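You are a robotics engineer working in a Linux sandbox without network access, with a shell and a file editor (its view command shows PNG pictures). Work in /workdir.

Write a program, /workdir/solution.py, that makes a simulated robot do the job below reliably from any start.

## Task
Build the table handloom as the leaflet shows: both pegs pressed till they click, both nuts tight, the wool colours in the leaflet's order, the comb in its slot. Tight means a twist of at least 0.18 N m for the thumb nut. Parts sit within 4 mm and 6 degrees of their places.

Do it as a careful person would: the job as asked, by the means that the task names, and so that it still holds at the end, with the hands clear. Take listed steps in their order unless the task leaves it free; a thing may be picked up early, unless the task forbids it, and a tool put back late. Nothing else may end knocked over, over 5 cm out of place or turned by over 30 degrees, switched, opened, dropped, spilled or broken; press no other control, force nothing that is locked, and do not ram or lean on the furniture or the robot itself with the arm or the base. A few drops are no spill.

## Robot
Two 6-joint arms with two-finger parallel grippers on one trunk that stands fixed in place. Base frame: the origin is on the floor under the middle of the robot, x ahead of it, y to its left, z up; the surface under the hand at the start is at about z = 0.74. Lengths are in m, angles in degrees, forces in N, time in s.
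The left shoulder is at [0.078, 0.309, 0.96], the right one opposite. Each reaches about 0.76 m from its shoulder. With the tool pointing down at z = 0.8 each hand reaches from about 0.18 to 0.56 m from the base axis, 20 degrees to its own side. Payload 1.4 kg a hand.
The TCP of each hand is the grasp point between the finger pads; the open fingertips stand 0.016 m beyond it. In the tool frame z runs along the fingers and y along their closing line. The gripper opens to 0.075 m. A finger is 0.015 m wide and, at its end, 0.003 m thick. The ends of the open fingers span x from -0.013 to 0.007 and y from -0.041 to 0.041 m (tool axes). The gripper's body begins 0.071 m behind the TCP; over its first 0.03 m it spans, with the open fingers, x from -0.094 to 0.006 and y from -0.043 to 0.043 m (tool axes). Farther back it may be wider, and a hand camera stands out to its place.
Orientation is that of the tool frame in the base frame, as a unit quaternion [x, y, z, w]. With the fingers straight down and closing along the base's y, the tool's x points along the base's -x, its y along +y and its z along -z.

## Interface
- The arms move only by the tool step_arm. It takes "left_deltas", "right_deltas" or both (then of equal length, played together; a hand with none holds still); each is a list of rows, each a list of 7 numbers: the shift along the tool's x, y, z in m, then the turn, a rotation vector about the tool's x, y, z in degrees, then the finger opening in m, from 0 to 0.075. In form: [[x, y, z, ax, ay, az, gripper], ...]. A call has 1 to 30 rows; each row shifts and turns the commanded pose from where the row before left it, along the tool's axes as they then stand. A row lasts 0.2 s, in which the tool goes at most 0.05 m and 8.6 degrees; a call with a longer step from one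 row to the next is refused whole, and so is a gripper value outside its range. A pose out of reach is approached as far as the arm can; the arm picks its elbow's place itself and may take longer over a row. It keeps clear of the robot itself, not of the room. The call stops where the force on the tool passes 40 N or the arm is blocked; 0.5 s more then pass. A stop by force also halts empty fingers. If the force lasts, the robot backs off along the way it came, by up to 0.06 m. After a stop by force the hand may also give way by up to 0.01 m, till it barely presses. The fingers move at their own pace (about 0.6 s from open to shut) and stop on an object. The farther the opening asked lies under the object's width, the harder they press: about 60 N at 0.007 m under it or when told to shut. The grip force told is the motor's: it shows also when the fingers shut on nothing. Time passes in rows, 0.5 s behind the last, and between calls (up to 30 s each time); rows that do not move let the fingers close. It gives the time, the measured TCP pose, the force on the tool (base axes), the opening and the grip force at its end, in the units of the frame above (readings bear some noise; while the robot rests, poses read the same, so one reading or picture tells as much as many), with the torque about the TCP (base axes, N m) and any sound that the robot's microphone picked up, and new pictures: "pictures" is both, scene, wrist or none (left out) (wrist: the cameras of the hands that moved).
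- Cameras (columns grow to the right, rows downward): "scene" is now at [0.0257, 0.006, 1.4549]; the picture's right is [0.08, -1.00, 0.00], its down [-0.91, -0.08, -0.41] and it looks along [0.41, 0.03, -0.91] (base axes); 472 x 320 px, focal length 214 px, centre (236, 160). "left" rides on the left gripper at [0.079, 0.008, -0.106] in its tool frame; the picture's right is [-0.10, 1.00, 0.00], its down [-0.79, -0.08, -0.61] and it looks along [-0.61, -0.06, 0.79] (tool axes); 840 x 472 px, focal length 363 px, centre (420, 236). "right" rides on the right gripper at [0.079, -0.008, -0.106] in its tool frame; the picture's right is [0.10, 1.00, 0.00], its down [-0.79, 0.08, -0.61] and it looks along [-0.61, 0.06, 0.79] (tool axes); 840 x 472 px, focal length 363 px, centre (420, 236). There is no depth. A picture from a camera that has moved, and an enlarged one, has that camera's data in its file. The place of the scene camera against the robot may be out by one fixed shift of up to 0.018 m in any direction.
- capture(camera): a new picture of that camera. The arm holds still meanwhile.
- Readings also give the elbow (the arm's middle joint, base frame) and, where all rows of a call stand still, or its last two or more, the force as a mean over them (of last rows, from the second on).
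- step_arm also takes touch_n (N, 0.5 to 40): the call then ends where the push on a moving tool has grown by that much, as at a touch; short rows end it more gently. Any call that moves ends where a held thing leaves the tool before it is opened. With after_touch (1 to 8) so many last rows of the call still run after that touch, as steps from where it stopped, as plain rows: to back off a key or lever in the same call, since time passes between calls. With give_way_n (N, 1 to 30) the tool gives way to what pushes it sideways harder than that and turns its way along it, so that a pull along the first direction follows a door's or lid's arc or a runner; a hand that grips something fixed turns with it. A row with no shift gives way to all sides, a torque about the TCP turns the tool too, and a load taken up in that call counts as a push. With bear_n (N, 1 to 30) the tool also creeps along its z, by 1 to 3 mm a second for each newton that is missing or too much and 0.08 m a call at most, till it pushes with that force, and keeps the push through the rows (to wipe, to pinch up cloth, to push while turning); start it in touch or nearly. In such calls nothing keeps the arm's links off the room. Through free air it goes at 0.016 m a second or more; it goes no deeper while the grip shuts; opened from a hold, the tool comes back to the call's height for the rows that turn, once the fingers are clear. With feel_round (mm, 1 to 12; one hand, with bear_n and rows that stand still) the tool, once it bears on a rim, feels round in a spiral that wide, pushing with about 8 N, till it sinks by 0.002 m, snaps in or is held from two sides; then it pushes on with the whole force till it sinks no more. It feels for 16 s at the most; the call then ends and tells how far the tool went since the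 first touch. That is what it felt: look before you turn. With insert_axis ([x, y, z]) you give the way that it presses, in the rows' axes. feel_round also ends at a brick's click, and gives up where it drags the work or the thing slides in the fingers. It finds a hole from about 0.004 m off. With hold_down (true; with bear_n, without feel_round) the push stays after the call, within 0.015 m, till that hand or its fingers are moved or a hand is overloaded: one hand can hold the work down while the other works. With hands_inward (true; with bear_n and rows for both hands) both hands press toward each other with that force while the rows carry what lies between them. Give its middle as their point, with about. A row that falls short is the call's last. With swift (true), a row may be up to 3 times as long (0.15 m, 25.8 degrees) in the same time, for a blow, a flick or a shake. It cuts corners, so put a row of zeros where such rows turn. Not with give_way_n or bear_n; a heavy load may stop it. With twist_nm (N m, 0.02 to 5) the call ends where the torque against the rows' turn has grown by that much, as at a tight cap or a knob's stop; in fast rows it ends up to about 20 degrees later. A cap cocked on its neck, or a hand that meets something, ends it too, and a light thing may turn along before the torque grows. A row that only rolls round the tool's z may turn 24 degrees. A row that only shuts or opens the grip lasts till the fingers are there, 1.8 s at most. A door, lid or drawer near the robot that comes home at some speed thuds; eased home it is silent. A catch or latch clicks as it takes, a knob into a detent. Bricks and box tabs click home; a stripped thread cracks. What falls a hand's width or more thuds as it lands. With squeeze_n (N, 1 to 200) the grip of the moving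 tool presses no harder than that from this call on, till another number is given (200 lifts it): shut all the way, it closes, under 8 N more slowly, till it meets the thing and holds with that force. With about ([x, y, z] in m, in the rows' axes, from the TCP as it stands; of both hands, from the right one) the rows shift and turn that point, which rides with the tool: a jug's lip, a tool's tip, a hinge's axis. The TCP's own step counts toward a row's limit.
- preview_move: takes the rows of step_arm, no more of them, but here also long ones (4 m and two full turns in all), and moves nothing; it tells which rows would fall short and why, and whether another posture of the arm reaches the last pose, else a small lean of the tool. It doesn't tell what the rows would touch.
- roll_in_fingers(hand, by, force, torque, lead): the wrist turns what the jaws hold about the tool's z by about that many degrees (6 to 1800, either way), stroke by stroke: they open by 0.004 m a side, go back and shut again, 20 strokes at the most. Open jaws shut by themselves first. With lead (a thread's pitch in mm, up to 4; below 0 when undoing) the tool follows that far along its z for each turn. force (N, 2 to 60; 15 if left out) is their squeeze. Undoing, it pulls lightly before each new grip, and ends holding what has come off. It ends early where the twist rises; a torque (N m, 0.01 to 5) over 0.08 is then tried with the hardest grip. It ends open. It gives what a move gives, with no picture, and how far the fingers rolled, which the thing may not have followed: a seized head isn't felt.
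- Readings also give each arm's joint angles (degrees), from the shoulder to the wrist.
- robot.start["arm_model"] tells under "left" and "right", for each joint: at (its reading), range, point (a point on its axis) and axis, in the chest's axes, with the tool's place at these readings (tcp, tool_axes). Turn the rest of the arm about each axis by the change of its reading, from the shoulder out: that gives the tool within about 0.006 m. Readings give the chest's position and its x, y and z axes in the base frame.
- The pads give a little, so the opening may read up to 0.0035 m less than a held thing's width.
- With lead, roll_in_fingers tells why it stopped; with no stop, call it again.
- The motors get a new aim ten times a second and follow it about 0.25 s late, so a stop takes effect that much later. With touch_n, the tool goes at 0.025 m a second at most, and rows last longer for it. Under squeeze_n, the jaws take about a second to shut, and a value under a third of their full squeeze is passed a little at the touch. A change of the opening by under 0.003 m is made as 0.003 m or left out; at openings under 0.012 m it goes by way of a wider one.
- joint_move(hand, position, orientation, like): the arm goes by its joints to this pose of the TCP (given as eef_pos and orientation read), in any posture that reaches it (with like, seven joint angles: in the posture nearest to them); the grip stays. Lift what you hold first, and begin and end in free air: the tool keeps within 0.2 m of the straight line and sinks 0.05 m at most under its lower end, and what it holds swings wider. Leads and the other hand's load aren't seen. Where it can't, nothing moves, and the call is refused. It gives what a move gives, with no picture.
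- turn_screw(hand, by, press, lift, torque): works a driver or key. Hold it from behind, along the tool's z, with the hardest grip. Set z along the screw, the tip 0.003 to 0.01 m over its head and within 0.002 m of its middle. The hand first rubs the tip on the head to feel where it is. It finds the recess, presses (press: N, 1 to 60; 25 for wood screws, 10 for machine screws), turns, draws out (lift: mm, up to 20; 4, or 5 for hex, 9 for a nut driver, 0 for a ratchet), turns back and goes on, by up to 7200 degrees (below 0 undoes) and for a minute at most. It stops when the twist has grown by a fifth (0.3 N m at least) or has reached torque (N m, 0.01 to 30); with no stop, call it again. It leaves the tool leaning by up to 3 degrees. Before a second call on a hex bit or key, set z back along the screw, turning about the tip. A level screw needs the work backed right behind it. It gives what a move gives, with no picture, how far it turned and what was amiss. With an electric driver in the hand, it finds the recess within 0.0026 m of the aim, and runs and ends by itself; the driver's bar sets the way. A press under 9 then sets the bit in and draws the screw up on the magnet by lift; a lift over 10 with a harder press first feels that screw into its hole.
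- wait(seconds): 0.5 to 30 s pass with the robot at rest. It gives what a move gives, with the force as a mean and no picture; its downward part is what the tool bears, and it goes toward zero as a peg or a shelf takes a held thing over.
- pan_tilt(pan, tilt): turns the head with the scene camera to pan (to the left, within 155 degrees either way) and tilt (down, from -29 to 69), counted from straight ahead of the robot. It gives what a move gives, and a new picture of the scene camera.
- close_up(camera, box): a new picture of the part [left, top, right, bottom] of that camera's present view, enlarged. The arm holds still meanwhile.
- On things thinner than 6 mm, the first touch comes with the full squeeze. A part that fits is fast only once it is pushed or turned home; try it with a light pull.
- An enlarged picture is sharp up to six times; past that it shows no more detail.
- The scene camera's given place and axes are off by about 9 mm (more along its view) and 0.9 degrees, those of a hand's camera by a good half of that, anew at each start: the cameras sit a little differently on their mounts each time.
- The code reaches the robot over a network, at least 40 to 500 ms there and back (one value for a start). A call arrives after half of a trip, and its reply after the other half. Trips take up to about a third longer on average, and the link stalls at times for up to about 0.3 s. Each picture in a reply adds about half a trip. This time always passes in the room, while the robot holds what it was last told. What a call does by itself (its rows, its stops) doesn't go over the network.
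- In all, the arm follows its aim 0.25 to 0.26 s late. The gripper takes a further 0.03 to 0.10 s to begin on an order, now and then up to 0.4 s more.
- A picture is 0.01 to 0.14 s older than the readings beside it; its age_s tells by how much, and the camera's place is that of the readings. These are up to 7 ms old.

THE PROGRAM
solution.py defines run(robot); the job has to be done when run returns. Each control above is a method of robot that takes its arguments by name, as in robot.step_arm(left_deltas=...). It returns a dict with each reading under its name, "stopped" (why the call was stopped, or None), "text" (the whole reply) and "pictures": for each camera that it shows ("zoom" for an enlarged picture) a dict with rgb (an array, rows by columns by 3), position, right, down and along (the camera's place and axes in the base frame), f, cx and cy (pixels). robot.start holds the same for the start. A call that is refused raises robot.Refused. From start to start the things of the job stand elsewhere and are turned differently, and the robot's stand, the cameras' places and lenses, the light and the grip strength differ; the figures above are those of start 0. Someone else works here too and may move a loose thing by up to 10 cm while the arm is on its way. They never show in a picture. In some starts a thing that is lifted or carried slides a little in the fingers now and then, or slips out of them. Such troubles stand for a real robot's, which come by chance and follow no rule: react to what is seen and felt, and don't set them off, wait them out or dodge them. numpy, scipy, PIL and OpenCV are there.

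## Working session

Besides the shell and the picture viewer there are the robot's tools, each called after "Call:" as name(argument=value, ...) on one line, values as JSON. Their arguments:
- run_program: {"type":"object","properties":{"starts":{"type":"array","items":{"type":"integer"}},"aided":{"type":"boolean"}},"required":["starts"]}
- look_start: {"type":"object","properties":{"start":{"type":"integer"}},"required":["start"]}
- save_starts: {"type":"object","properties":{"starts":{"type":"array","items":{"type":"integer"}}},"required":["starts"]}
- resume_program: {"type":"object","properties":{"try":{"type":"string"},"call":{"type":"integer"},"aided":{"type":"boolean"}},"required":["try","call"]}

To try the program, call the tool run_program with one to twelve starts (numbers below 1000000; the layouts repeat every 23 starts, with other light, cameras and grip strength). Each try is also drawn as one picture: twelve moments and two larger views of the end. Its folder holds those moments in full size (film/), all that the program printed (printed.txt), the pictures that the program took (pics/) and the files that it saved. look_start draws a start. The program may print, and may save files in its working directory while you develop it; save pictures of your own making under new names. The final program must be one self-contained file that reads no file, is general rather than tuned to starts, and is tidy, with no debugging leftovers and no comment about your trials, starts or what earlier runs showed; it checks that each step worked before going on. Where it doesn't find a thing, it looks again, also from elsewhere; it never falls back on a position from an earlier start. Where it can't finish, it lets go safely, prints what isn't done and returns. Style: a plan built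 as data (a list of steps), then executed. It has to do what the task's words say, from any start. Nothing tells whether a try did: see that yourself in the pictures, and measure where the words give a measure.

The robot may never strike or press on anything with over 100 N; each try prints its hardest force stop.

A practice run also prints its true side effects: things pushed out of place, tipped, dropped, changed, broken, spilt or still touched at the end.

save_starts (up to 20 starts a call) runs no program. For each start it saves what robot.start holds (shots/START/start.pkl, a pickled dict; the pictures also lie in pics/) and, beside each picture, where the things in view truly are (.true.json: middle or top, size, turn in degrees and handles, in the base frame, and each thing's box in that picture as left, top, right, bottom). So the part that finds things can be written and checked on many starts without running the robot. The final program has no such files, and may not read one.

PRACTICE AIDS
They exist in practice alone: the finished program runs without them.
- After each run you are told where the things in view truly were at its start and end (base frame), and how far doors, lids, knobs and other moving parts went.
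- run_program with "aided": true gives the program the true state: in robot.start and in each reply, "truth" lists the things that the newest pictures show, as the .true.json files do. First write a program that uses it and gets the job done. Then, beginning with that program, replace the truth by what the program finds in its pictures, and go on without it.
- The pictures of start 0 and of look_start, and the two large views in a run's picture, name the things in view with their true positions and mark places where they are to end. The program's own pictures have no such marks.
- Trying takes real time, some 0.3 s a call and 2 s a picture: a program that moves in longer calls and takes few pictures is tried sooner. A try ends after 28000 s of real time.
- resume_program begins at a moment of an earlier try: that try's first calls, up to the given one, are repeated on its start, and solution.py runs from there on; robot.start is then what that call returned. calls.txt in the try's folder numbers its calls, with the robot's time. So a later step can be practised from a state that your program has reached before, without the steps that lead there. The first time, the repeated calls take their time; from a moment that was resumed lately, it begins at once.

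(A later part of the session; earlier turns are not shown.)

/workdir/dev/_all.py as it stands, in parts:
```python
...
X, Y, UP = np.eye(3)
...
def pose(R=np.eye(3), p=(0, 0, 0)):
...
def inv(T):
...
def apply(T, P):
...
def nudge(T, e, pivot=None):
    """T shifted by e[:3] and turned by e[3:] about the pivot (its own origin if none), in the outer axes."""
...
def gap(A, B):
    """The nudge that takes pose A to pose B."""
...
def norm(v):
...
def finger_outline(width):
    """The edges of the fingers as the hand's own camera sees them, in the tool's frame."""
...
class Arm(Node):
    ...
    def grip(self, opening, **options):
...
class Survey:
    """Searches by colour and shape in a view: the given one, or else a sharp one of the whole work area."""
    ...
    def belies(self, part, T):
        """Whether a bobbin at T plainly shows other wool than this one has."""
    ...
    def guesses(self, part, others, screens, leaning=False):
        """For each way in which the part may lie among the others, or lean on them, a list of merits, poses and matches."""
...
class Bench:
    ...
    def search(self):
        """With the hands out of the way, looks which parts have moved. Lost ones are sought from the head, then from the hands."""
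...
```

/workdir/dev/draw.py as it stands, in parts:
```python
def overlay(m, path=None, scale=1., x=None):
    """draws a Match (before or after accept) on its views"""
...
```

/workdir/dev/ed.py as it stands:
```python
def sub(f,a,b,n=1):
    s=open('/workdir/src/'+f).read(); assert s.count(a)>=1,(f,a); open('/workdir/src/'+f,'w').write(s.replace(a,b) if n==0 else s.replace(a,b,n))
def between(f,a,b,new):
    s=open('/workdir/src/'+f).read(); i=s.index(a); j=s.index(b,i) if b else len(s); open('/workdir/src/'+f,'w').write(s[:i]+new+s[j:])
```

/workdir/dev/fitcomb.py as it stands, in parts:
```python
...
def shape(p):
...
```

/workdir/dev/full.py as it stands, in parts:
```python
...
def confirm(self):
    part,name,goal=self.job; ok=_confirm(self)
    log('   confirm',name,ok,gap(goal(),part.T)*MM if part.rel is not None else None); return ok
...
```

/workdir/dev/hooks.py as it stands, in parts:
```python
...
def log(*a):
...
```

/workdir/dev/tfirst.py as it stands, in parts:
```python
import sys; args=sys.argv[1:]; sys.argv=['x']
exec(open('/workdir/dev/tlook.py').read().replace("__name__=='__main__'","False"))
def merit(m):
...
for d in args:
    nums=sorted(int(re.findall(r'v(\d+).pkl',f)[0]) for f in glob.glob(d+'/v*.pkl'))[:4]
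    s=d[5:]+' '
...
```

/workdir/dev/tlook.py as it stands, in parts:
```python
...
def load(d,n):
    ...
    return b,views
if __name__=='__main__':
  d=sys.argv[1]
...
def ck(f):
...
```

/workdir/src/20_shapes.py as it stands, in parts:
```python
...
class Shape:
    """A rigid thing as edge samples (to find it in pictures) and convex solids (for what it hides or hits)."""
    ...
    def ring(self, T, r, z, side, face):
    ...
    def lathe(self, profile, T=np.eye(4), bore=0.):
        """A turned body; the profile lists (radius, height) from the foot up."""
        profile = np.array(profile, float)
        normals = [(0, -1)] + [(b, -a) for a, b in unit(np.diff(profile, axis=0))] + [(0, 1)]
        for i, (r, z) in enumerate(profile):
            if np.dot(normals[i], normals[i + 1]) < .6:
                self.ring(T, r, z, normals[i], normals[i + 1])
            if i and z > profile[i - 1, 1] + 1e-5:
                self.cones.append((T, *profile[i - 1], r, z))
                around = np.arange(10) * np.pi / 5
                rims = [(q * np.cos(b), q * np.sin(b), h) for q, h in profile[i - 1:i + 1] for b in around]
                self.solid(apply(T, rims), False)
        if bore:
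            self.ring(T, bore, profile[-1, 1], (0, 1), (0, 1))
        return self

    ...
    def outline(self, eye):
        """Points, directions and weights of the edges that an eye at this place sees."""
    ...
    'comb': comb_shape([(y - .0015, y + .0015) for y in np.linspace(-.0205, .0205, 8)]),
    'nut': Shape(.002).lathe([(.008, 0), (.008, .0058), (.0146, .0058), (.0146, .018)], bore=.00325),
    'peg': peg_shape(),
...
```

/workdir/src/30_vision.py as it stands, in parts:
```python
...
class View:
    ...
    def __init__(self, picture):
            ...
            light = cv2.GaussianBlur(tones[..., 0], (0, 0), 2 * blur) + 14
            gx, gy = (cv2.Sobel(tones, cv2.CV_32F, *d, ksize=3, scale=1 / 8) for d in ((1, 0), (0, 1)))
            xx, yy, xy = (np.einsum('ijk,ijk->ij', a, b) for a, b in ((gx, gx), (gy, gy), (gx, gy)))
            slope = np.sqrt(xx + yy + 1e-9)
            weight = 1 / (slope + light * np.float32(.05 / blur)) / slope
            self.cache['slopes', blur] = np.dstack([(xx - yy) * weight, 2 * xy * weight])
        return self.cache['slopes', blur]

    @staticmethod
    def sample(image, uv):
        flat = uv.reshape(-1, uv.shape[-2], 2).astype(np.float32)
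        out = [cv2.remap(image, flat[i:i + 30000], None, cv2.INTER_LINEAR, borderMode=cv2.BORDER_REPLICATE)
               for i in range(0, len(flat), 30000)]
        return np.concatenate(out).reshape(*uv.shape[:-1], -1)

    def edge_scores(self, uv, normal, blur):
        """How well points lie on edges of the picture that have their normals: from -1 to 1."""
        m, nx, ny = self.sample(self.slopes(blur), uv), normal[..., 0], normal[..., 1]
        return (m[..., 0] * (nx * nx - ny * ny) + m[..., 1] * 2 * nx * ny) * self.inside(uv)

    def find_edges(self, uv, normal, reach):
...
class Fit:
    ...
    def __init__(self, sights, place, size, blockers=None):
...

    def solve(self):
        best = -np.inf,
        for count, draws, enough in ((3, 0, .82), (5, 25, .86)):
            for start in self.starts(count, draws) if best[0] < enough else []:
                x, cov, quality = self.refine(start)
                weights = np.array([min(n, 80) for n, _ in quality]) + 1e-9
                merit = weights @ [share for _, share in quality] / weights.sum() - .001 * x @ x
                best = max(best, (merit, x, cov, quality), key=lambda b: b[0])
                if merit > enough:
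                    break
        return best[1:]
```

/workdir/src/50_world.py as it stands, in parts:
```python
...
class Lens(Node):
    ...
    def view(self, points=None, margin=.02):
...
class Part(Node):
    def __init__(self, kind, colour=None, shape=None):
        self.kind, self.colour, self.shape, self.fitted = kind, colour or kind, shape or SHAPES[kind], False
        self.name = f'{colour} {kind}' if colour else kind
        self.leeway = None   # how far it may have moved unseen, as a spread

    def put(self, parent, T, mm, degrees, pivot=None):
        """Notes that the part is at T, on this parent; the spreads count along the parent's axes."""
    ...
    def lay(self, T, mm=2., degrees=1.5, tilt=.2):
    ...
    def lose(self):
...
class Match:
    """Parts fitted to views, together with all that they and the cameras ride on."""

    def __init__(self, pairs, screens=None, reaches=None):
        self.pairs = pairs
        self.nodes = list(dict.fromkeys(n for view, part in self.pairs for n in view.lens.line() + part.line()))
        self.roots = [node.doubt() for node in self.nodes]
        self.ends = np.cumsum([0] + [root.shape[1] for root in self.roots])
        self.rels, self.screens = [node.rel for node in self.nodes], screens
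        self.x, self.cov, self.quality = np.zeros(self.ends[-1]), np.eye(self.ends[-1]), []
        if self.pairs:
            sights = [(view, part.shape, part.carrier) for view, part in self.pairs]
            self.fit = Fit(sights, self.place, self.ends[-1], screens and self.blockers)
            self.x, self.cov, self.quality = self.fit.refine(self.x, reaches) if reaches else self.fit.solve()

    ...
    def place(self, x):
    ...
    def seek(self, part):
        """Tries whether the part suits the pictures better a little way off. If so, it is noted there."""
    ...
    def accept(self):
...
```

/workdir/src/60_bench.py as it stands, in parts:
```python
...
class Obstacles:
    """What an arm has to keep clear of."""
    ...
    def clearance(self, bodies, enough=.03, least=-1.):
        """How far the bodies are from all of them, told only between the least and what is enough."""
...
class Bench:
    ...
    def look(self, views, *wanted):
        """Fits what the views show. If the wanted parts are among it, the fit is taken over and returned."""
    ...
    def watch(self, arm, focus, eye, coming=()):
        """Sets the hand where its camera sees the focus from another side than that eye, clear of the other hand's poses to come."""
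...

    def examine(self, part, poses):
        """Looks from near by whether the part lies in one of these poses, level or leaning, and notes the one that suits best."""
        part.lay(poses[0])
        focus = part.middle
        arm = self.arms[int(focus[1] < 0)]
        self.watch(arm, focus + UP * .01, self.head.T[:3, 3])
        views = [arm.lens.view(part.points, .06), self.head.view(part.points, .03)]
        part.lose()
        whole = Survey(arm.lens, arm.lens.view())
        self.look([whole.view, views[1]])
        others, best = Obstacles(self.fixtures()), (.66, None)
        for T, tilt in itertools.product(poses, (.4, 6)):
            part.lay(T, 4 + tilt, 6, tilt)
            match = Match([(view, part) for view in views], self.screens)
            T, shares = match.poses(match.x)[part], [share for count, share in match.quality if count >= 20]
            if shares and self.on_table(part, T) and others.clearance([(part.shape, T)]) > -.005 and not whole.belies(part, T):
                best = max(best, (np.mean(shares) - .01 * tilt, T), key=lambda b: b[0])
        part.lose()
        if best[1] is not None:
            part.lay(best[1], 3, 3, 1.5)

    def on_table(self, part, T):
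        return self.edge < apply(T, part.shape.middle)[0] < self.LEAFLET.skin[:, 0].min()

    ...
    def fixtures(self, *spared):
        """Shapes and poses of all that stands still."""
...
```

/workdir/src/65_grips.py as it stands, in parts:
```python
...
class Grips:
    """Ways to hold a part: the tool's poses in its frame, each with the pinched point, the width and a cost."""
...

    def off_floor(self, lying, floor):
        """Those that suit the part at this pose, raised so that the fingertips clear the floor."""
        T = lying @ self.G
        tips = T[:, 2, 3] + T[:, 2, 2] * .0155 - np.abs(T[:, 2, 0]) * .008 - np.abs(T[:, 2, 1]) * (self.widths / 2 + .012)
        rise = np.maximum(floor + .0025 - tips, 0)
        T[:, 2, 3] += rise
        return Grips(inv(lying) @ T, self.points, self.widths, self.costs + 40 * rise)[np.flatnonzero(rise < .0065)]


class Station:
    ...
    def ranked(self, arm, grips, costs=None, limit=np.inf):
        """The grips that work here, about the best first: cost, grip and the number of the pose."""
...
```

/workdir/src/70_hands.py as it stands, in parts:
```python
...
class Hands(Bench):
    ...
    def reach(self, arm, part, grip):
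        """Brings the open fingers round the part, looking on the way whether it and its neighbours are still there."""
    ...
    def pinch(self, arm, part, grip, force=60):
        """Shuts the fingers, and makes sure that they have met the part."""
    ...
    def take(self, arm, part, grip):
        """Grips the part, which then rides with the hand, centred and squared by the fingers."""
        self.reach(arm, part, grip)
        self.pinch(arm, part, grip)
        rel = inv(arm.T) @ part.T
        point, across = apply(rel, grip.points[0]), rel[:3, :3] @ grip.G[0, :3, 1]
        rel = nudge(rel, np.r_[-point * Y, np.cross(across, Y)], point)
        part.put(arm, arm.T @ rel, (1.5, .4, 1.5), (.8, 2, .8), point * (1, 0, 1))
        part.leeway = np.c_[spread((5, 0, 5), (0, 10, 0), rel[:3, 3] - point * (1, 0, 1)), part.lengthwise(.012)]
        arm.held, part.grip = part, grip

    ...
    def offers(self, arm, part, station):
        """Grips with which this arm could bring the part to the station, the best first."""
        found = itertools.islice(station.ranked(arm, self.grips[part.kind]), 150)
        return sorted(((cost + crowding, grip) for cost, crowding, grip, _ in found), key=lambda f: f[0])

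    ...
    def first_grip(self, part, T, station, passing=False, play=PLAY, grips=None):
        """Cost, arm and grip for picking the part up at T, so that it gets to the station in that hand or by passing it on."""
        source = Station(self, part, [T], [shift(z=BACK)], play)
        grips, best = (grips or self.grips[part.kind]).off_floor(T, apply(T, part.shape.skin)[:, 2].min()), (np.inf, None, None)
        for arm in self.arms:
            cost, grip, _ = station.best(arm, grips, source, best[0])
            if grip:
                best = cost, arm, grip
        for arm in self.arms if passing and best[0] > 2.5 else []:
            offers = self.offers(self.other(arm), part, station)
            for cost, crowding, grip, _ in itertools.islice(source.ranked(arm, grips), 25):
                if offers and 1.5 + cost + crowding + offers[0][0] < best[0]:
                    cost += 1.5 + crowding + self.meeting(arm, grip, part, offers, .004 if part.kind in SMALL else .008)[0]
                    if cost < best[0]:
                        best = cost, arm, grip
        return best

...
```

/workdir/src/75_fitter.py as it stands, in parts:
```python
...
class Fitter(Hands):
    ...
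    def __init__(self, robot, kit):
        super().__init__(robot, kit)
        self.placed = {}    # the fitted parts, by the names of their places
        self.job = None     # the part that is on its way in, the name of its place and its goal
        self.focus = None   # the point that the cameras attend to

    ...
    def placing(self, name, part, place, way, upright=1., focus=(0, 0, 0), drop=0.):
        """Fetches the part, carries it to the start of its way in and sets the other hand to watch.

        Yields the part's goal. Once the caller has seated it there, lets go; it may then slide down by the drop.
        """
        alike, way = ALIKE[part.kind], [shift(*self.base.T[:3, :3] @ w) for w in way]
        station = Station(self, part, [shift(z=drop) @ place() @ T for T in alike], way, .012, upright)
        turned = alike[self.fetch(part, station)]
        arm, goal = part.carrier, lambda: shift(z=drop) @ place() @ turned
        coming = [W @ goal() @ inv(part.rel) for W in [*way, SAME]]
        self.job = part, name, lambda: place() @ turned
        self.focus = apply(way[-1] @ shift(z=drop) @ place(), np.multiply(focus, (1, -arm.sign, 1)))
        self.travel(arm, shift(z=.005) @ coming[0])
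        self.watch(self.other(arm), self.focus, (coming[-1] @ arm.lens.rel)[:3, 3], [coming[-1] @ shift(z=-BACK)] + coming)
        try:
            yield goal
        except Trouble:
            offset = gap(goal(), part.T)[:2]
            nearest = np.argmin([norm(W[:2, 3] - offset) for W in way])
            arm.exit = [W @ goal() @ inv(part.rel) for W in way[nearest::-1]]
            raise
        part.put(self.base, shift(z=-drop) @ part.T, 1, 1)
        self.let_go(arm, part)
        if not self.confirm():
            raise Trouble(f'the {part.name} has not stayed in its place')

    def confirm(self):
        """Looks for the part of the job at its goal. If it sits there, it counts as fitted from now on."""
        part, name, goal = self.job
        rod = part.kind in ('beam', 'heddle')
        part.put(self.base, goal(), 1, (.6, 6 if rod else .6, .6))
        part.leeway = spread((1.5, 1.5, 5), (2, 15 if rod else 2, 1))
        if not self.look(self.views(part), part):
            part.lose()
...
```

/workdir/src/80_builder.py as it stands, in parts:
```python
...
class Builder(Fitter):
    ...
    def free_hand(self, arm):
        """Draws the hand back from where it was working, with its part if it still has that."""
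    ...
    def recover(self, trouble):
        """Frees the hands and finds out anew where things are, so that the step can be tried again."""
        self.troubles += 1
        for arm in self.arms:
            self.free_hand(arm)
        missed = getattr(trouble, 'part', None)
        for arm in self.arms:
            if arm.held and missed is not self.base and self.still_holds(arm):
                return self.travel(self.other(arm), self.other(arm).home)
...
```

View /workdir/v/a.png

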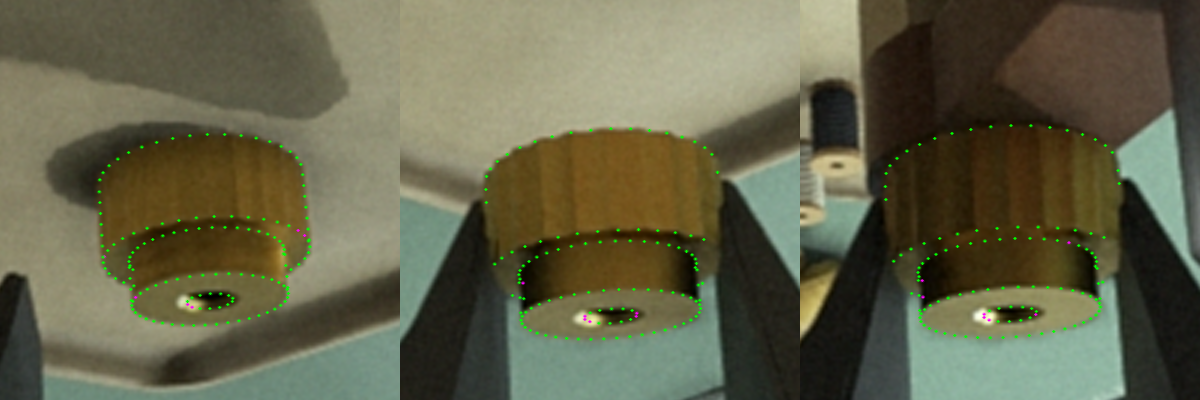

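```bash
cd /workdir && grep -E 'STEP|confirm|!!!|examine|DROPPED|BARRED|recovered|pinch|set_down|wring' runs/040_start57/log.txt | awk -F'[][]' '$2>1400 && $2<1700' | cut -c1-220; grep DROPPED runs/040_start49/log.txt; ls runs/040_start57/o14[3-9]* runs/040_start57/o15* | tr '\n' ' '
```

```text
[1403]    confirm ('bobbin', 5) True [-0.   0.2 -0.1 -0.1 -0.   0.1]
[1403] ##### STEP 21 ('slot_comb',)
[1416]    pinch left comb tilt 0 width 43.4 of 43.5
[1422] DROPPED comb at (loom frame) [ 40.2 134.8 252.6] width 0.0
[1422] !!! TROUBLE Missing('the comb is not where it was') check:1491 <- travel:2524 <- hand_over:1754 <- fetch:1866 <- placing:1977
[1440]    examine comb [((494, 247, 754), (-1, 0, 0))]
[1445]    examined comb None
[1445]    examine comb [((295, -93, 784), (-1, 0, 0)), ((307, -91, 785), (-1, 0, 0))]
[1451]    examined comb None
[1451]    examine comb [((429, -82, 785), (-1, 0, 0))]
[1456]    examined comb (array([394.9, -80.3, 790.4]), array([-10.,  -0.,  -0.]))
[1456] recovered; unknown: []
[1456] !!! TROUBLE Trouble('no hand can bring the comb to its place') fetch:1871 <- placing:1977 <- __enter__:141 <- slot_comb:2155 <- carry_out:2292
[1471] recovered; unknown: []
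[1471] !!! TROUBLE Trouble('no hand can bring the comb to its place') fetch:1871 <- placing:1977 <- __enter__:141 <- slot_comb:2155 <- carry_out:2292
[1481]    examine comb [((494, 247, 754), (-1, 0, 0))]
[1486]    examined comb None
[1486]    examine comb [((430, -82, 785), (-1, 0, 0))]
[1492]    examined comb None
[1492]    examine comb [((295, -93, 784), (-1, 0, 0))]
[1497]    examined comb None
[1497]    examine comb [((356, -131, 750), (-1, 0, 1)), ((311, -77, 747), (-1, 0, 1))]
[1502]    examined comb None
[1505]    examine comb [((491, 246, 754), (-1, 0, 0))]
[1510]    examined comb None
[1515]    examine comb [((404, -109, 785), (-1, 0, 0))]
[1520]    examined comb None
[1520]    examine comb [((419, -120, 745), (-1, 0, 0))]
[1525]    examined comb None
[1525]    examine comb [((514, 115, 802), (-1, 0, -1))]
[1531]    examined comb None
[1537]    examine comb [((494, 245, 755), (-1, 0, 0))]
[1542]    examined comb None
[1542]    examine comb [((678, 647, 754), (-1, 0, 0)), ((680, 641, 754), (-1, 0, 0))]
[1547]    examined comb None
[1547]    examine comb [((519, 123, 742), (-1, 0, 1))]
[1552]    examined comb None
[1559]    examine comb [((402, -94, 784), (-1, 0, 0))]
[1564]    examined comb None
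[1564]    examine comb [((461, 63, 806), (-1, 0, -1)), ((462, 82, 807), (-1, 0, -1)), ((461, 47, 807), (-1, 0, -1))]
[1570]    examined comb None
[1576]    examine comb [((492, 235, 754), (-1, 0, 0)), ((493, 235, 754), (-1, 0, 0)), ((606, 265, 755), (-1, 0, 0))]
[1581]    examined comb None
[1586]    examine comb [((439, -155, 785), (-1, 0, 0))]
[1591]    examined comb None
[1594] recovered; unknown: ['comb']
[1594] !!! TROUBLE Missing('the comb is not where it was') loose:1966 <- slot_comb:2154 <- carry_out:2292
[1604]    examine comb [((494, 247, 754), (-1, 0, 0))]
[1609]    examined comb None
[1609]    examine comb [((311, -77, 747), (-1, 0, 1)), ((356, -132, 748), (-1, 0, 1))]
[1615]    examined comb None
[1618]    examine comb [((490, 247, 754), (-1, 0, 0))]
[1623]    examined comb None
[1636]    examine comb [((496, 245, 755), (-1, 0, 0))]
[1641]    examined comb None
[1641]    examine comb [((680, 645, 754), (-1, 0, 0)), ((668, 632, 755), (-1, 0, 0))]
[1646]    examined comb None
[1653]    examine comb [((402, -95, 784), (-1, 0, 0))]
[1658]    examined comb None
[1658]    examine comb [((457, 73, 798), (-1, 0, 0)), ((460, 52, 807), (-1, 0, -1)), ((462, 44, 806), (-1, 0, -1))]
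[1664]    examined comb None
[1664]    examine comb [((516, -84, 739), (-1, 0, 1))]
[1669]    examined comb None
[1675]    examine comb [((491, 234, 754), (-1, 0, 0)), ((492, 231, 755), (-1, 0, 0)), ((596, 293, 754), (-1, 0, 0))]
[1680]    examined comb None
[1687] recovered; unknown: ['comb']
[1687] !!! TROUBLE Missing('the comb is not where it was') loose:1966 <- slot_comb:2154 <- carry_out:2292
[1697]    examine comb [((494, 247, 754), (-1, 0, 0))]
[304] DROPPED peg at (loom frame) [ -35.8 -126.1  141.4] width 0.0
runs/040_start57/o1445.jpg runs/040_start57/o1451.jpg runs/040_start57/o1456.jpg runs/040_start57/o146.jpg runs/040_start57/o1486.jpg runs/040_start57/o1492.jpg runs/040_start57/o1497.jpg runs/040_start57/o150.jpg runs/040_start57/o1502.jpg runs/040_start57/o1505.jpg runs/040_start57/o1510.jpg runs/040_start57/o1515.jpg runs/040_start57/o1520.jpg runs/040_start57/o1525.jpg runs/040_start57/o1531.jpg runs/040_start57/o1537.jpg runs/040_start57/o154.jpg runs/040_start57/o1542.jpg runs/040_start57/o1552.jpg runs/040_start57/o1559.jpg runs/040_start57/o1564.jpg runs/040_start57/o1570.jpg runs/040_start57/o1576.jpg runs/040_start57/o1581.jpg runs/040_start57/o1586.jpg runs/040_start57/o159.jpg runs/040_start57/o1591.jpg 
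```

```bash
cd /workdir && python - <<'EOF'
import cv2,numpy as np
d='runs/040_start57/'
ims=[cv2.imread(d+f) for f in ('o1445.jpg','o1456.jpg')]
cv2.imwrite('v/a.png',np.vstack(ims))
EOF
```

```text
(no output)
```

View /workdir/v/a.png

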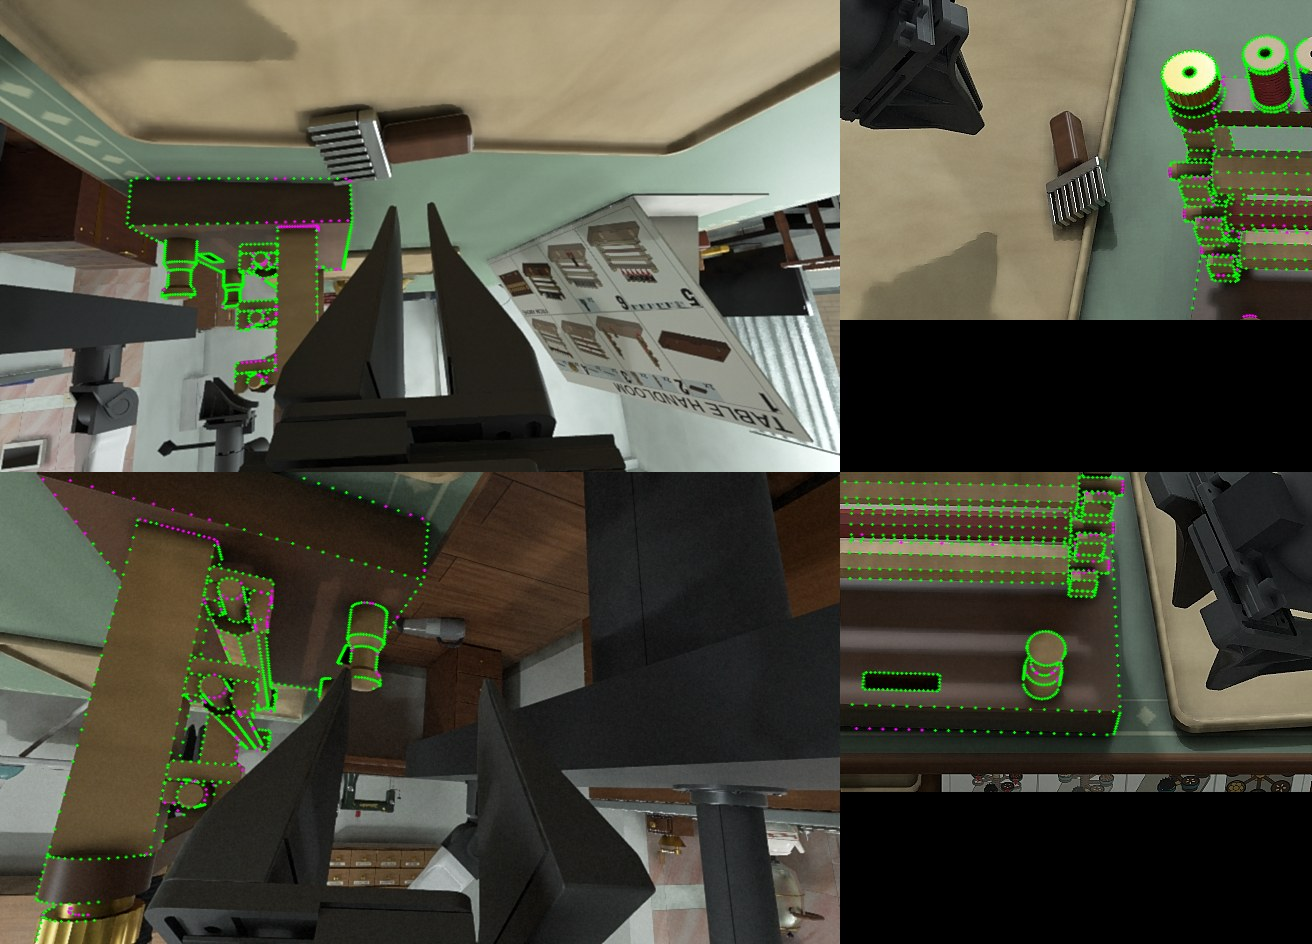

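```bash
cd /workdir && python - <<'EOF'
exec(open('/workdir/dev/ed.py').read())
sub('20_shapes.py',"""    'nut': Shape(.002).lathe([(.008, 0), (.008, .0058), (.0146, .0058), (.0146, .018)], bore=.00325),""",
"""    'nut': Shape(.002).lathe([(.011, 0), (.011, .0059), (.0146, .0059), (.0146, .018)], bore=.00325),""")
sub('20_shapes.py',"""        if bore:
            self.ring(T, bore, profile[-1, 1], (0, 1), (0, 1))
""","""        if bore:
            self.ring(T, bore, profile[-1, 1], (0, 1), (0, 1)).ring(T, bore, profile[0, 1], (0, -1), (0, -1))
""")
between('60_bench.py','    def examine(self, part, poses):','    def on_table(self, part, T):','''    def suits(self, part, T, tilt, views, whole):
        """Fits a lost part to the views, near that pose and within about that tilt of it: the merit and the pose."""
        pairs = [(view, part) for view in views]
        part.lay(T, 4 + tilt / 3, 6 + tilt / 3, tilt)
        part.leeway = part.root
        match = Match(pairs, self.screens, wide=False)
        if tilt > 10 and match.seek(part):
            match = Match(pairs, self.screens, wide=False)
        T = match.poses(match.x)[part]
        part.lose()
        shares = [share for view, (count, share) in zip(views, match.quality)
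                  if count > .45 * len(part.shape.outline((inv(T) @ view.lens.T)[:3, 3])[0])]
        free = self.on_table(part, T) and Obstacles(self.fixtures()).clearance([(part.shape, T)]) > -.005
        return np.mean(shares) - .004 * tilt if shares and free and not whole.belies(part, T) else 0, T

    def examine(self, part, poses):
        """Looks from near by whether the part lies in one of these poses, level or leaning, and notes the one that suits best."""
        part.lay(poses[0])
        focus = part.middle
        arm = self.arms[int(focus[1] < 0)]
        self.watch(arm, focus + UP * .01, self.head.T[:3, 3])
        views = [arm.lens.view(part.points, .06), self.head.view(part.points, .03)]
        part.lose()
        whole = Survey(arm.lens, arm.lens.view())
        self.look([whole.view, views[1]])
        for tilts in ((.4, 6, 16), (.4, 6)):
            merit, T = max((self.suits(part, T, tilt, views, whole) for T in poses for tilt in tilts), key=lambda fit: fit[0])
            poses = [T] + [nudge(T, np.r_[0, 0, 0, np.pi * axis], apply(T, part.shape.middle)) for axis in T[:3, :3].T]
        if merit > .68:
            part.lay(T, 3, 3, 1.5)

''')
sub('50_world.py','def __init__(self, pairs, screens=None, reaches=None):','def __init__(self, pairs, screens=None, reaches=None, wide=True):')
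sub('50_world.py','else self.fit.solve()','else self.fit.solve(wide)')
sub('30_vision.py','''    def solve(self):
        best = -np.inf,
        for count, draws, enough in ((3, 0, .82), (5, 25, .86)):''','''    def solve(self, wide):
        """The best fit from several starts; if that is poor, from those of a wide search as well."""
        best = -np.inf,
        for count, draws, enough in [(3, 0, .82), (5, 25, .86)][:1 + wide]:''')
EOF
cat > /tmp/t9.py <<'EOF'
import sys; sys.argv=['x']
exec(open('/workdir/dev/tlook.py').read().replace("__name__=='__main__'","False"))
def test(d,n,kind,colour=None):
    b,views=load(d,n); b.match(views).accept()
    part=[p for p in b.lost if p.kind==kind][0]
    S=Survey(b.head,views[1]); whole=Survey(views[0].lens,views[0])
    S.tints=S.tints
    g=sorted((g for way in S.guesses(part,b.known,b.screens) for g in way[:3]),key=lambda g:-g[0])
    print(d,n,[(round(m,2),apply(T,part.shape.middle)*1000,T[2,:3].round(1)) for m,T,_ in g][:6])
    poses=[T for m,T,_ in g if m>.3][:6]
    if not poses: return
    t=time.time()
    for tilts in ((.4, 6, 16), (.4, 6)):
        fits=[b.suits(part, T, tilt, views, whole) for T in poses for tilt in tilts]
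        print('   ',np.array([f[0] for f in fits]).reshape(-1,len(tilts)).round(2).tolist())
        merit,T=max(fits,key=lambda f:f[0])
        poses = [T] + [nudge(T, np.r_[0, 0, 0, np.pi * axis], apply(T, part.shape.middle)) for axis in T[:3, :3].T]
    print('   ->',merit,apply(T,part.shape.middle)*1000,T[2,:3].round(2).tolist(),'%.0fs'%(time.time()-t))
    part.lay(T,.1,.1,.1); overlay(Match([(v,part) for v in views],b.screens),f'v/e{n}.jpg')
test('runs/040_start57',1445,'comb'); test('runs/040_start57',1456,'comb'); test('runs/040_start53',717,'nut'); test('runs/040_start51',936,'nut'); test('runs/040_start51',966,'nut')
EOF
python /tmp/t9.py
```

```text
runs/040_start57 1445 [(np.float64(0.5), array([386.3, 147.9, 785. ]), array([-1.,  0.,  0.])), (np.float64(0.33), array([534.6, 260.6, 755. ]), array([-1., -0., -0.])), (np.float64(0.26), array([482.7, 257.7, 755. ]), array([-1.,  0.,  0.])), (np.float64(0.09), array([563.9, 271.9, 755. ]), array([-1.,  0., -0.])), (np.float64(0.09), array([375.8, 146.5, 784.9]), array([-1.,  0.,  0.])), (np.float64(-0.26), array([431.5, 159.5, 785. ]), array([-1.,  0., -0.]))]
    [[0.0, 0.0, 0.0], [0.7, 0.7, 0.75]]
    [[0.93, 0.84], [0.45, 0.55], [0.48, 0.48], [0.92, 0.8]]
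   -> 0.9255908763505402 [526.3 258.1 760.5] [-0.92, -0.39, -0.02] 3s
runs/040_start57 1456 []
runs/040_start53 717 [(np.float64(0.82), array([579. , 138.2, 754.9]), array([0., 0., 1.])), (np.float64(0.46), array([579.5, 138.2, 759.9]), array([0., 1., 0.])), (np.float64(0.38), array([571.5, 135.6, 759.9]), array([0., 1., 0.])), (np.float64(0.31), array([568. , 136.7, 759.9]), array([-0.,  1., -0.])), (np.float64(0.3), array([574.8, 137.1, 755. ]), array([ 0., -0., -1.]))]
    [[0.81, 0.77, 0.73], [0.67, 0.61, 0.55], [0.55, 0.53, 0.55], [0.61, 0.57, 0.52]]
    [[0.8, 0.77], [0.95, 0.92], [0.95, 0.92], [0.8, 0.77]]
   -> 0.9473954337899544 [582.5 139.1 755.7] [0.0, -0.0, -1.0] 3s
runs/040_start51 936 [(np.float64(1.19), array([429. , 413.1, 754.9]), array([-0., -0.,  1.])), (np.float64(0.66), array([429.3, 412.8, 760. ]), array([-0.,  1., -0.])), (np.float64(0.64), array([428.9, 413.1, 760. ]), array([-0.,  1.,  0.])), (np.float64(0.62), array([432.1, 416.2, 755.2]), array([-0., -0., -1.])), (np.float64(0.52), array([428.3, 413.5, 759.9]), array([ 0.,  1., -0.]))]
    [[0.98, 0.95, 0.92], [0.62, 0.56, 0.59], [0.61, 0.62, 0.59], [0.62, 0.52, 0.54], [0.54, 0.53, 0.48]]
    [[0.96, 0.95], [0.62, 0.52], [0.62, 0.52], [0.96, 0.95]]
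   -> 0.9643523809523808 [428.6 412.6 755.8] [-0.0, -0.0, 1.0] 4s
runs/040_start51 966 [(np.float64(0.83), array([453.1, 414.1, 759.9]), array([ 0.,  1., -0.])), (np.float64(0.62), array([455.6, 415.6, 759.8]), array([0., 1., 0.])), (np.float64(0.53), array([451.9, 410.9, 755. ]), array([ 0., -0.,  1.])), (np.float64(0.47), array([454.2, 412.3, 759.9]), array([ 0.,  1., -0.])), (np.float64(0.45), array([459.1, 418.6, 754.9]), array([ 0.,  0., -1.])), (np.float64(0.38), array([440.3, 410.9, 754.9]), array([0., 0., 1.]))]
    [[0.94, 0.92, 0.86], [0.66, 0.63, 0.59], [0.6, 0.61, 0.51], [0.56, 0.66, 0.59], [0.58, 0.56, 0.53], [0.61, 0.65, 0.56]]
    [[0.95, 0.92], [0.71, 0.66], [0.71, 0.66], [0.95, 0.92]]
   -> 0.9463166666666667 [452.4 413.3 761.2] [0.0, 1.0, -0.0] 4s
```

```bash
cd /workdir && python - <<'EOF'
import re,glob
import numpy as np
rows=[]
for f in glob.glob('runs/03[4-9]*/log.txt')+glob.glob('runs/04*/log.txt'):
    L=open(f).read().split('\n')
    for i,l in enumerate(L):
        m=re.search(r"confirm \('(\w+)', (-?\d)\) True",l)
        if m:
            lk=[x for x in L[max(0,i-3):i] if ' look ' in x][-1]
            names={'rod':'beam|heddle','bobbin':'red|blue|cream|green|yellow|black'}.get(m[1],m[1])
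            q=[(int(a),float(b)) for a,b in re.findall(r'[lr]:(?:%s)=(\d+)/([\d.]+)'%names,lk)]
            rows.append((max([s for n,s in q if n>=20]+[0]),f,lk[:150]))
rows.sort(); print(len(rows))
for r in rows[:8]: print(r)
EOF
```

```text
348
(0.54, 'runs/040_start48/log.txt', "[646] look 646 ['right', 'scene'] OK | r:nut=103/0.54")
(0.67, 'runs/039_start34/log.txt', "[1689] look 1689 ['left', 'right', 'scene'] OK | l:base=76/0.86 l:comb=82/0.61 l:nut=61/0.51 r:base=152/0.88 r:comb=98/0.67 s:base=26/1.00")
(0.8, 'runs/036_start31/log.txt', "[232] look 232 ['left', 'right', 'scene'] OK | l:base=93/0.95 l:upright=351/0.80 r:base=38/1.00 r:upright=299/0.79 s:base=18/0.94 s:upright=24/0.96")
(0.82, 'runs/040_start49/log.txt', "[225] look 225 ['left', 'right', 'scene'] OK | l:base=112/0.93 l:upright=341/0.82 r:base=38/1.00 r:upright=299/0.78 s:base=19/1.00 s:upright=299/0.83")
(0.83, 'runs/034_start4/log.txt', "[1345] look 1345 ['left', 'right', 'scene'] OK | l:yellow=187/0.83 l:beam=19/0.68 r:base=56/0.98 r:yellow=172/0.83 r:nut=23/0.57")
(0.83, 'runs/037_start23/log.txt', "[1622] look 1622 ['left', 'right', 'scene'] OK | l:base=91/0.91 l:comb=87/0.78 l:nut=16/0.06 r:base=146/0.82 r:comb=100/0.83 s:base=89/0.99")
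(0.84, 'runs/036_start28/log.txt', "[624] look 624 ['left', 'right', 'scene'] OK | l:nut=101/0.77 r:base=19/1.00 r:nut=102/0.84 s:nut=33/1.00")
(0.85, 'runs/040_start53/log.txt', "[257] look 257 ['left', 'right', 'scene'] OK | l:base=119/0.94 l:upright=348/0.85 r:base=219/0.99 r:upright=320/0.85 s:base=45/1.00 s:upright=238/0.81")
```

```bash
cd /workdir && python - <<'EOF'
exec(open('/workdir/dev/ed.py').read())
sub('80_builder.py','''        self.troubles += 1
        for arm in self.arms:
            self.free_hand(arm)
''','''        self.troubles += 1
        if self.job and not self.over_goal(*self.job):
            self.job = None
        for arm in self.arms:
            self.free_hand(arm)
''')
sub('75_fitter.py','''    def confirm(self):
        """Looks for the part of the job at its goal. If it sits there, it counts as fitted from now on."""
        part, name, goal = self.job
''','''    def over_goal(self, part, goal, _):
        """Whether the part was last known to be where it may have come to sit at its goal."""
        return part in self.lost or norm(gap(goal(), part.T)[:2]) < .025

    def confirm(self):
        """Looks for the part of the job at its goal. If it sits there, it counts as fitted from now on."""
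        part, goal, name = self.job
''')
sub('75_fitter.py','self.job = part, name, lambda: place() @ turned','self.job = part, lambda: place() @ turned, name')
sub('75_fitter.py',"# the part that is on its way in, the name of its place and its goal","# the part that is on its way in, its goal and the name of its place")
# failed grips
sub('50_world.py','''        self.leeway = None   # how far it may have moved unseen, as a spread
''','''        self.leeway = None   # how far it may have moved unseen, as a spread
        self.failed = []     # the grips that have not worked on it
''')
sub('65_grips.py','''    def off_floor(self, lying, floor):''','''    def shunning(self, failed):
        """The same grips, dearer the more they are like those that have failed."""
        likeness = [np.exp(-np.linalg.norm((self.G - grip.G) * (1, 1, 1, 15), axis=(1, 2))) for grip in failed]
        return Grips(self.G, self.points, self.widths, self.costs + 1.5 * sum(likeness))

    def off_floor(self, lying, floor):''')
sub('70_hands.py','''        self.reach(arm, part, grip)
        self.pinch(arm, part, grip)
        rel = inv(arm.T) @ part.T
''','''        try:
            self.reach(arm, part, grip)
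            self.pinch(arm, part, grip)
        except Trouble as trouble:
            part.failed += [] if isinstance(trouble, Missing) else [grip]
            raise
        rel = inv(arm.T) @ part.T
''')
sub('70_hands.py','station.ranked(arm, self.grips[part.kind]), 150)','station.ranked(arm, self.grips[part.kind].shunning(part.failed)), 150)')
sub('70_hands.py','''        grips, best = (grips or self.grips[part.kind]).off_floor(T, apply(T, part.shape.skin)[:, 2].min()), (np.inf, None, None)
''','''        grips = (grips or self.grips[part.kind]).shunning(part.failed).off_floor(T, apply(T, part.shape.skin)[:, 2].min())
        best = np.inf, None, None
''')
# merit of a match
sub('30_vision.py','''                weights = np.array([min(n, 80) for n, _ in quality]) + 1e-9
                merit = weights @ [share for _, share in quality] / weights.sum() - .001 * x @ x
''','''                merit = self.mean_share(quality) - .001 * x @ x
''')
sub('30_vision.py','''    def solve(self, wide):''','''    @staticmethod
    def mean_share(quality):
        return sum(min(count, 80) * share for count, share in quality) / max(sum(min(count, 80) for count, _ in quality), 1)

    def solve(self, wide):''')
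EOF
sed -i 's/part,name,goal=self.job/part,goal,name=self.job/' dev/full.py
cat > /tmp/t10.py <<'EOF'
import sys; args=sys.argv[1:]; sys.argv=['x']
exec(open('/workdir/dev/tlook.py').read().replace("__name__=='__main__'","False"))
for d in args:
    nums=sorted(int(re.findall(r'v(\d+).pkl',f)[0]) for f in glob.glob(d+'/v*.pkl'))[:4]
    b0=ck(glob.glob(d+'/ck_*_s01.pkl')[0]); s=d[5:]
    for n,i in ((nums[0],0),(nums[2],1)):
        b,views=load(d,n); arm=b.arms[i]; arm.lens.rel,arm.lens.root=b0.arms[i].lens.rel,b0.arms[i].lens.root
        fingers=Part('fingers', shape=finger_outline(arm.width)); fingers.put(arm, arm.T, 0, 0)
        t=time.time(); m=Match([(views[0],fingers)]); s+=' | %.2f %s %.1fs'%(m.quality[0][1],m.x[6:].round(1),time.time()-t)
    print(s)
EOF
python /tmp/t10.py runs/034* runs/036* runs/040* 
```

```text
034_start10 | 0.97 [ 2.2 -0.8 -0.6  0.5  0.3 -0.8] 0.1s | 0.96 [-0.4 -0.7  0.1 -0.5  0.9  2.1] 0.1s
034_start29 | 0.96 [ 1.4  0.1 -0.3  0.6 -0.4 -1.4] 0.1s | 0.96 [ 0.5 -0.  -0.5  0.3 -0.3 -1.6] 0.1s
034_start3 | 0.95 [0.3 0.9 1.  0.2 0.5 0.1] 0.1s | 0.96 [-1.5 -0.3 -0.8 -0.8 -0.8  0.4] 0.1s
034_start4 | 0.96 [ 0.1 -0.5 -0.1  0.3  0.6  1.6] 0.0s | 0.96 [ 0.1 -1.6  0.1  0.3 -0.   0.2] 0.0s
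034_start8 | 0.95 [-1.2  1.2  1.2  0.1  0.4  1.4] 0.1s | 0.96 [-1.1  0.7  0.4 -0.3 -0.5 -0.3] 0.1s
034_start9 | 0.96 [-0.1 -0.8 -0.8 -0.   0.2  0.6] 0.1s | 0.96 [ 2.5 -0.5 -0.1 -0.4 -0.2 -1.6] 0.1s
036_start23 | 0.94 [-0.3 -1.1  0.7  1.4 -0.6 -0. ] 0.0s | 0.96 [ 0.5  1.3  0.8 -0.4  0.1 -0.2] 0.0s
036_start24 | 0.96 [ 0.4 -0.4 -1.7 -0.7  0.1  0.2] 0.1s | 0.96 [-2.2 -0.5 -1.3  0.2 -0.6 -0.4] 0.1s
036_start25 | 0.98 [ 0.7 -0.2 -1.7 -0.   0.1  0. ] 0.1s | 0.95 [-0.1 -1.6  0.1  0.2 -0.6 -1. ] 0.1s
036_start26 | 0.96 [ 0.  -0.7 -0.5 -0.1 -0.4 -0.2] 0.1s | 0.95 [ 1.5 -0.3  0.8  0.8  0.5 -0.2] 0.1s
036_start27 | 0.96 [-0.  -0.9  1.6  0.8  0.2 -0.1] 0.1s | 0.97 [ 0.8 -0.7  0.1 -0.2  0.5  1.4] 0.1s
036_start28 | 0.97 [ 0.2  0.1 -0.3  0.   0.6  0.9] 0.1s | 0.96 [ 1.  -0.2 -0.5  0.9  1.4  1.5] 0.1s
036_start30 | 0.96 [-2.9 -0.1  1.2 -0.4 -0.5  0.9] 0.1s | 0.96 [ 0.6 -0.6 -0.6 -0.5  0.3 -0.1] 0.1s
036_start31 | 0.97 [-0.4  1.5  0.2 -0.1 -0.3 -1. ] 0.1s | 0.95 [-0.9 -0.5  0.1 -0.2 -0.5 -0.3] 0.1s
036_start32 | 0.94 [ 2.  -0.8  0.5 -0.8  1.1  0.7] 0.1s | 0.96 [-0.   0.4 -0.8 -0.4  0.2  0.9] 0.1s
036_start33 | 0.96 [-0.9  0.2  0.5  0.5  0.2  0.3] 0.1s | 0.96 [ 0.1  0.6 -2.2 -0.9 -0.4 -0.9] 0.1s
036_start34 | 0.96 [ 1.6  1.5 -0.2  0.7  0.5  0. ] 0.1s | 0.96 [ 2.  -0.9  0.5  0.   0.3 -0.1] 0.1s
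036_start6 | 0.97 [-1.2 -0.5 -1.1 -0.4 -0.6  0.2] 0.1s | 0.96 [ 0.4 -0.6  1.4 -0.6 -0.7 -1.3] 0.1s
040_start48 | 0.96 [-1.4 -0.8 -1.9 -0.7  0.3  0.9] 0.1s | 0.96 [-1.2 -0.4 -0.5  0.2 -0.1  0.1] 0.1s
040_start49 | 0.96 [-0.3  0.8  0.   0.  -0.2 -0.2] 0.1s | 0.96 [-0.3 -0.2 -1.1  0.6 -0.4 -0.9] 0.1s
040_start51 | 0.95 [ 0.9 -0.4  0.3  0.4  0.3  0.1] 0.1s | 0.96 [-0.8 -0.8  0.   0.4 -0.6 -0.2] 0.1s
040_start53 | 0.97 [-0.9  1.8  0.8  0.9 -0.2 -0.5] 0.1s | 0.96 [ 1.1 -0.3  0.8  0.6 -0.3 -1.1] 0.1s
040_start55 | 0.96 [ 0.1  0.4  1.5 -0.2  0.5 -0.2] 0.1s | 0.96 [ 0.7 -0.1  1.  -0.2  0.4 -0.3] 0.1s
040_start57 | 0.93 [ 0.2 -0.5 -0.1  0.3  0.8  0.9] 0.1s | 0.96 [ 0.5 -1.1  1.2 -0.1  0.7  1. ] 0.0s
```

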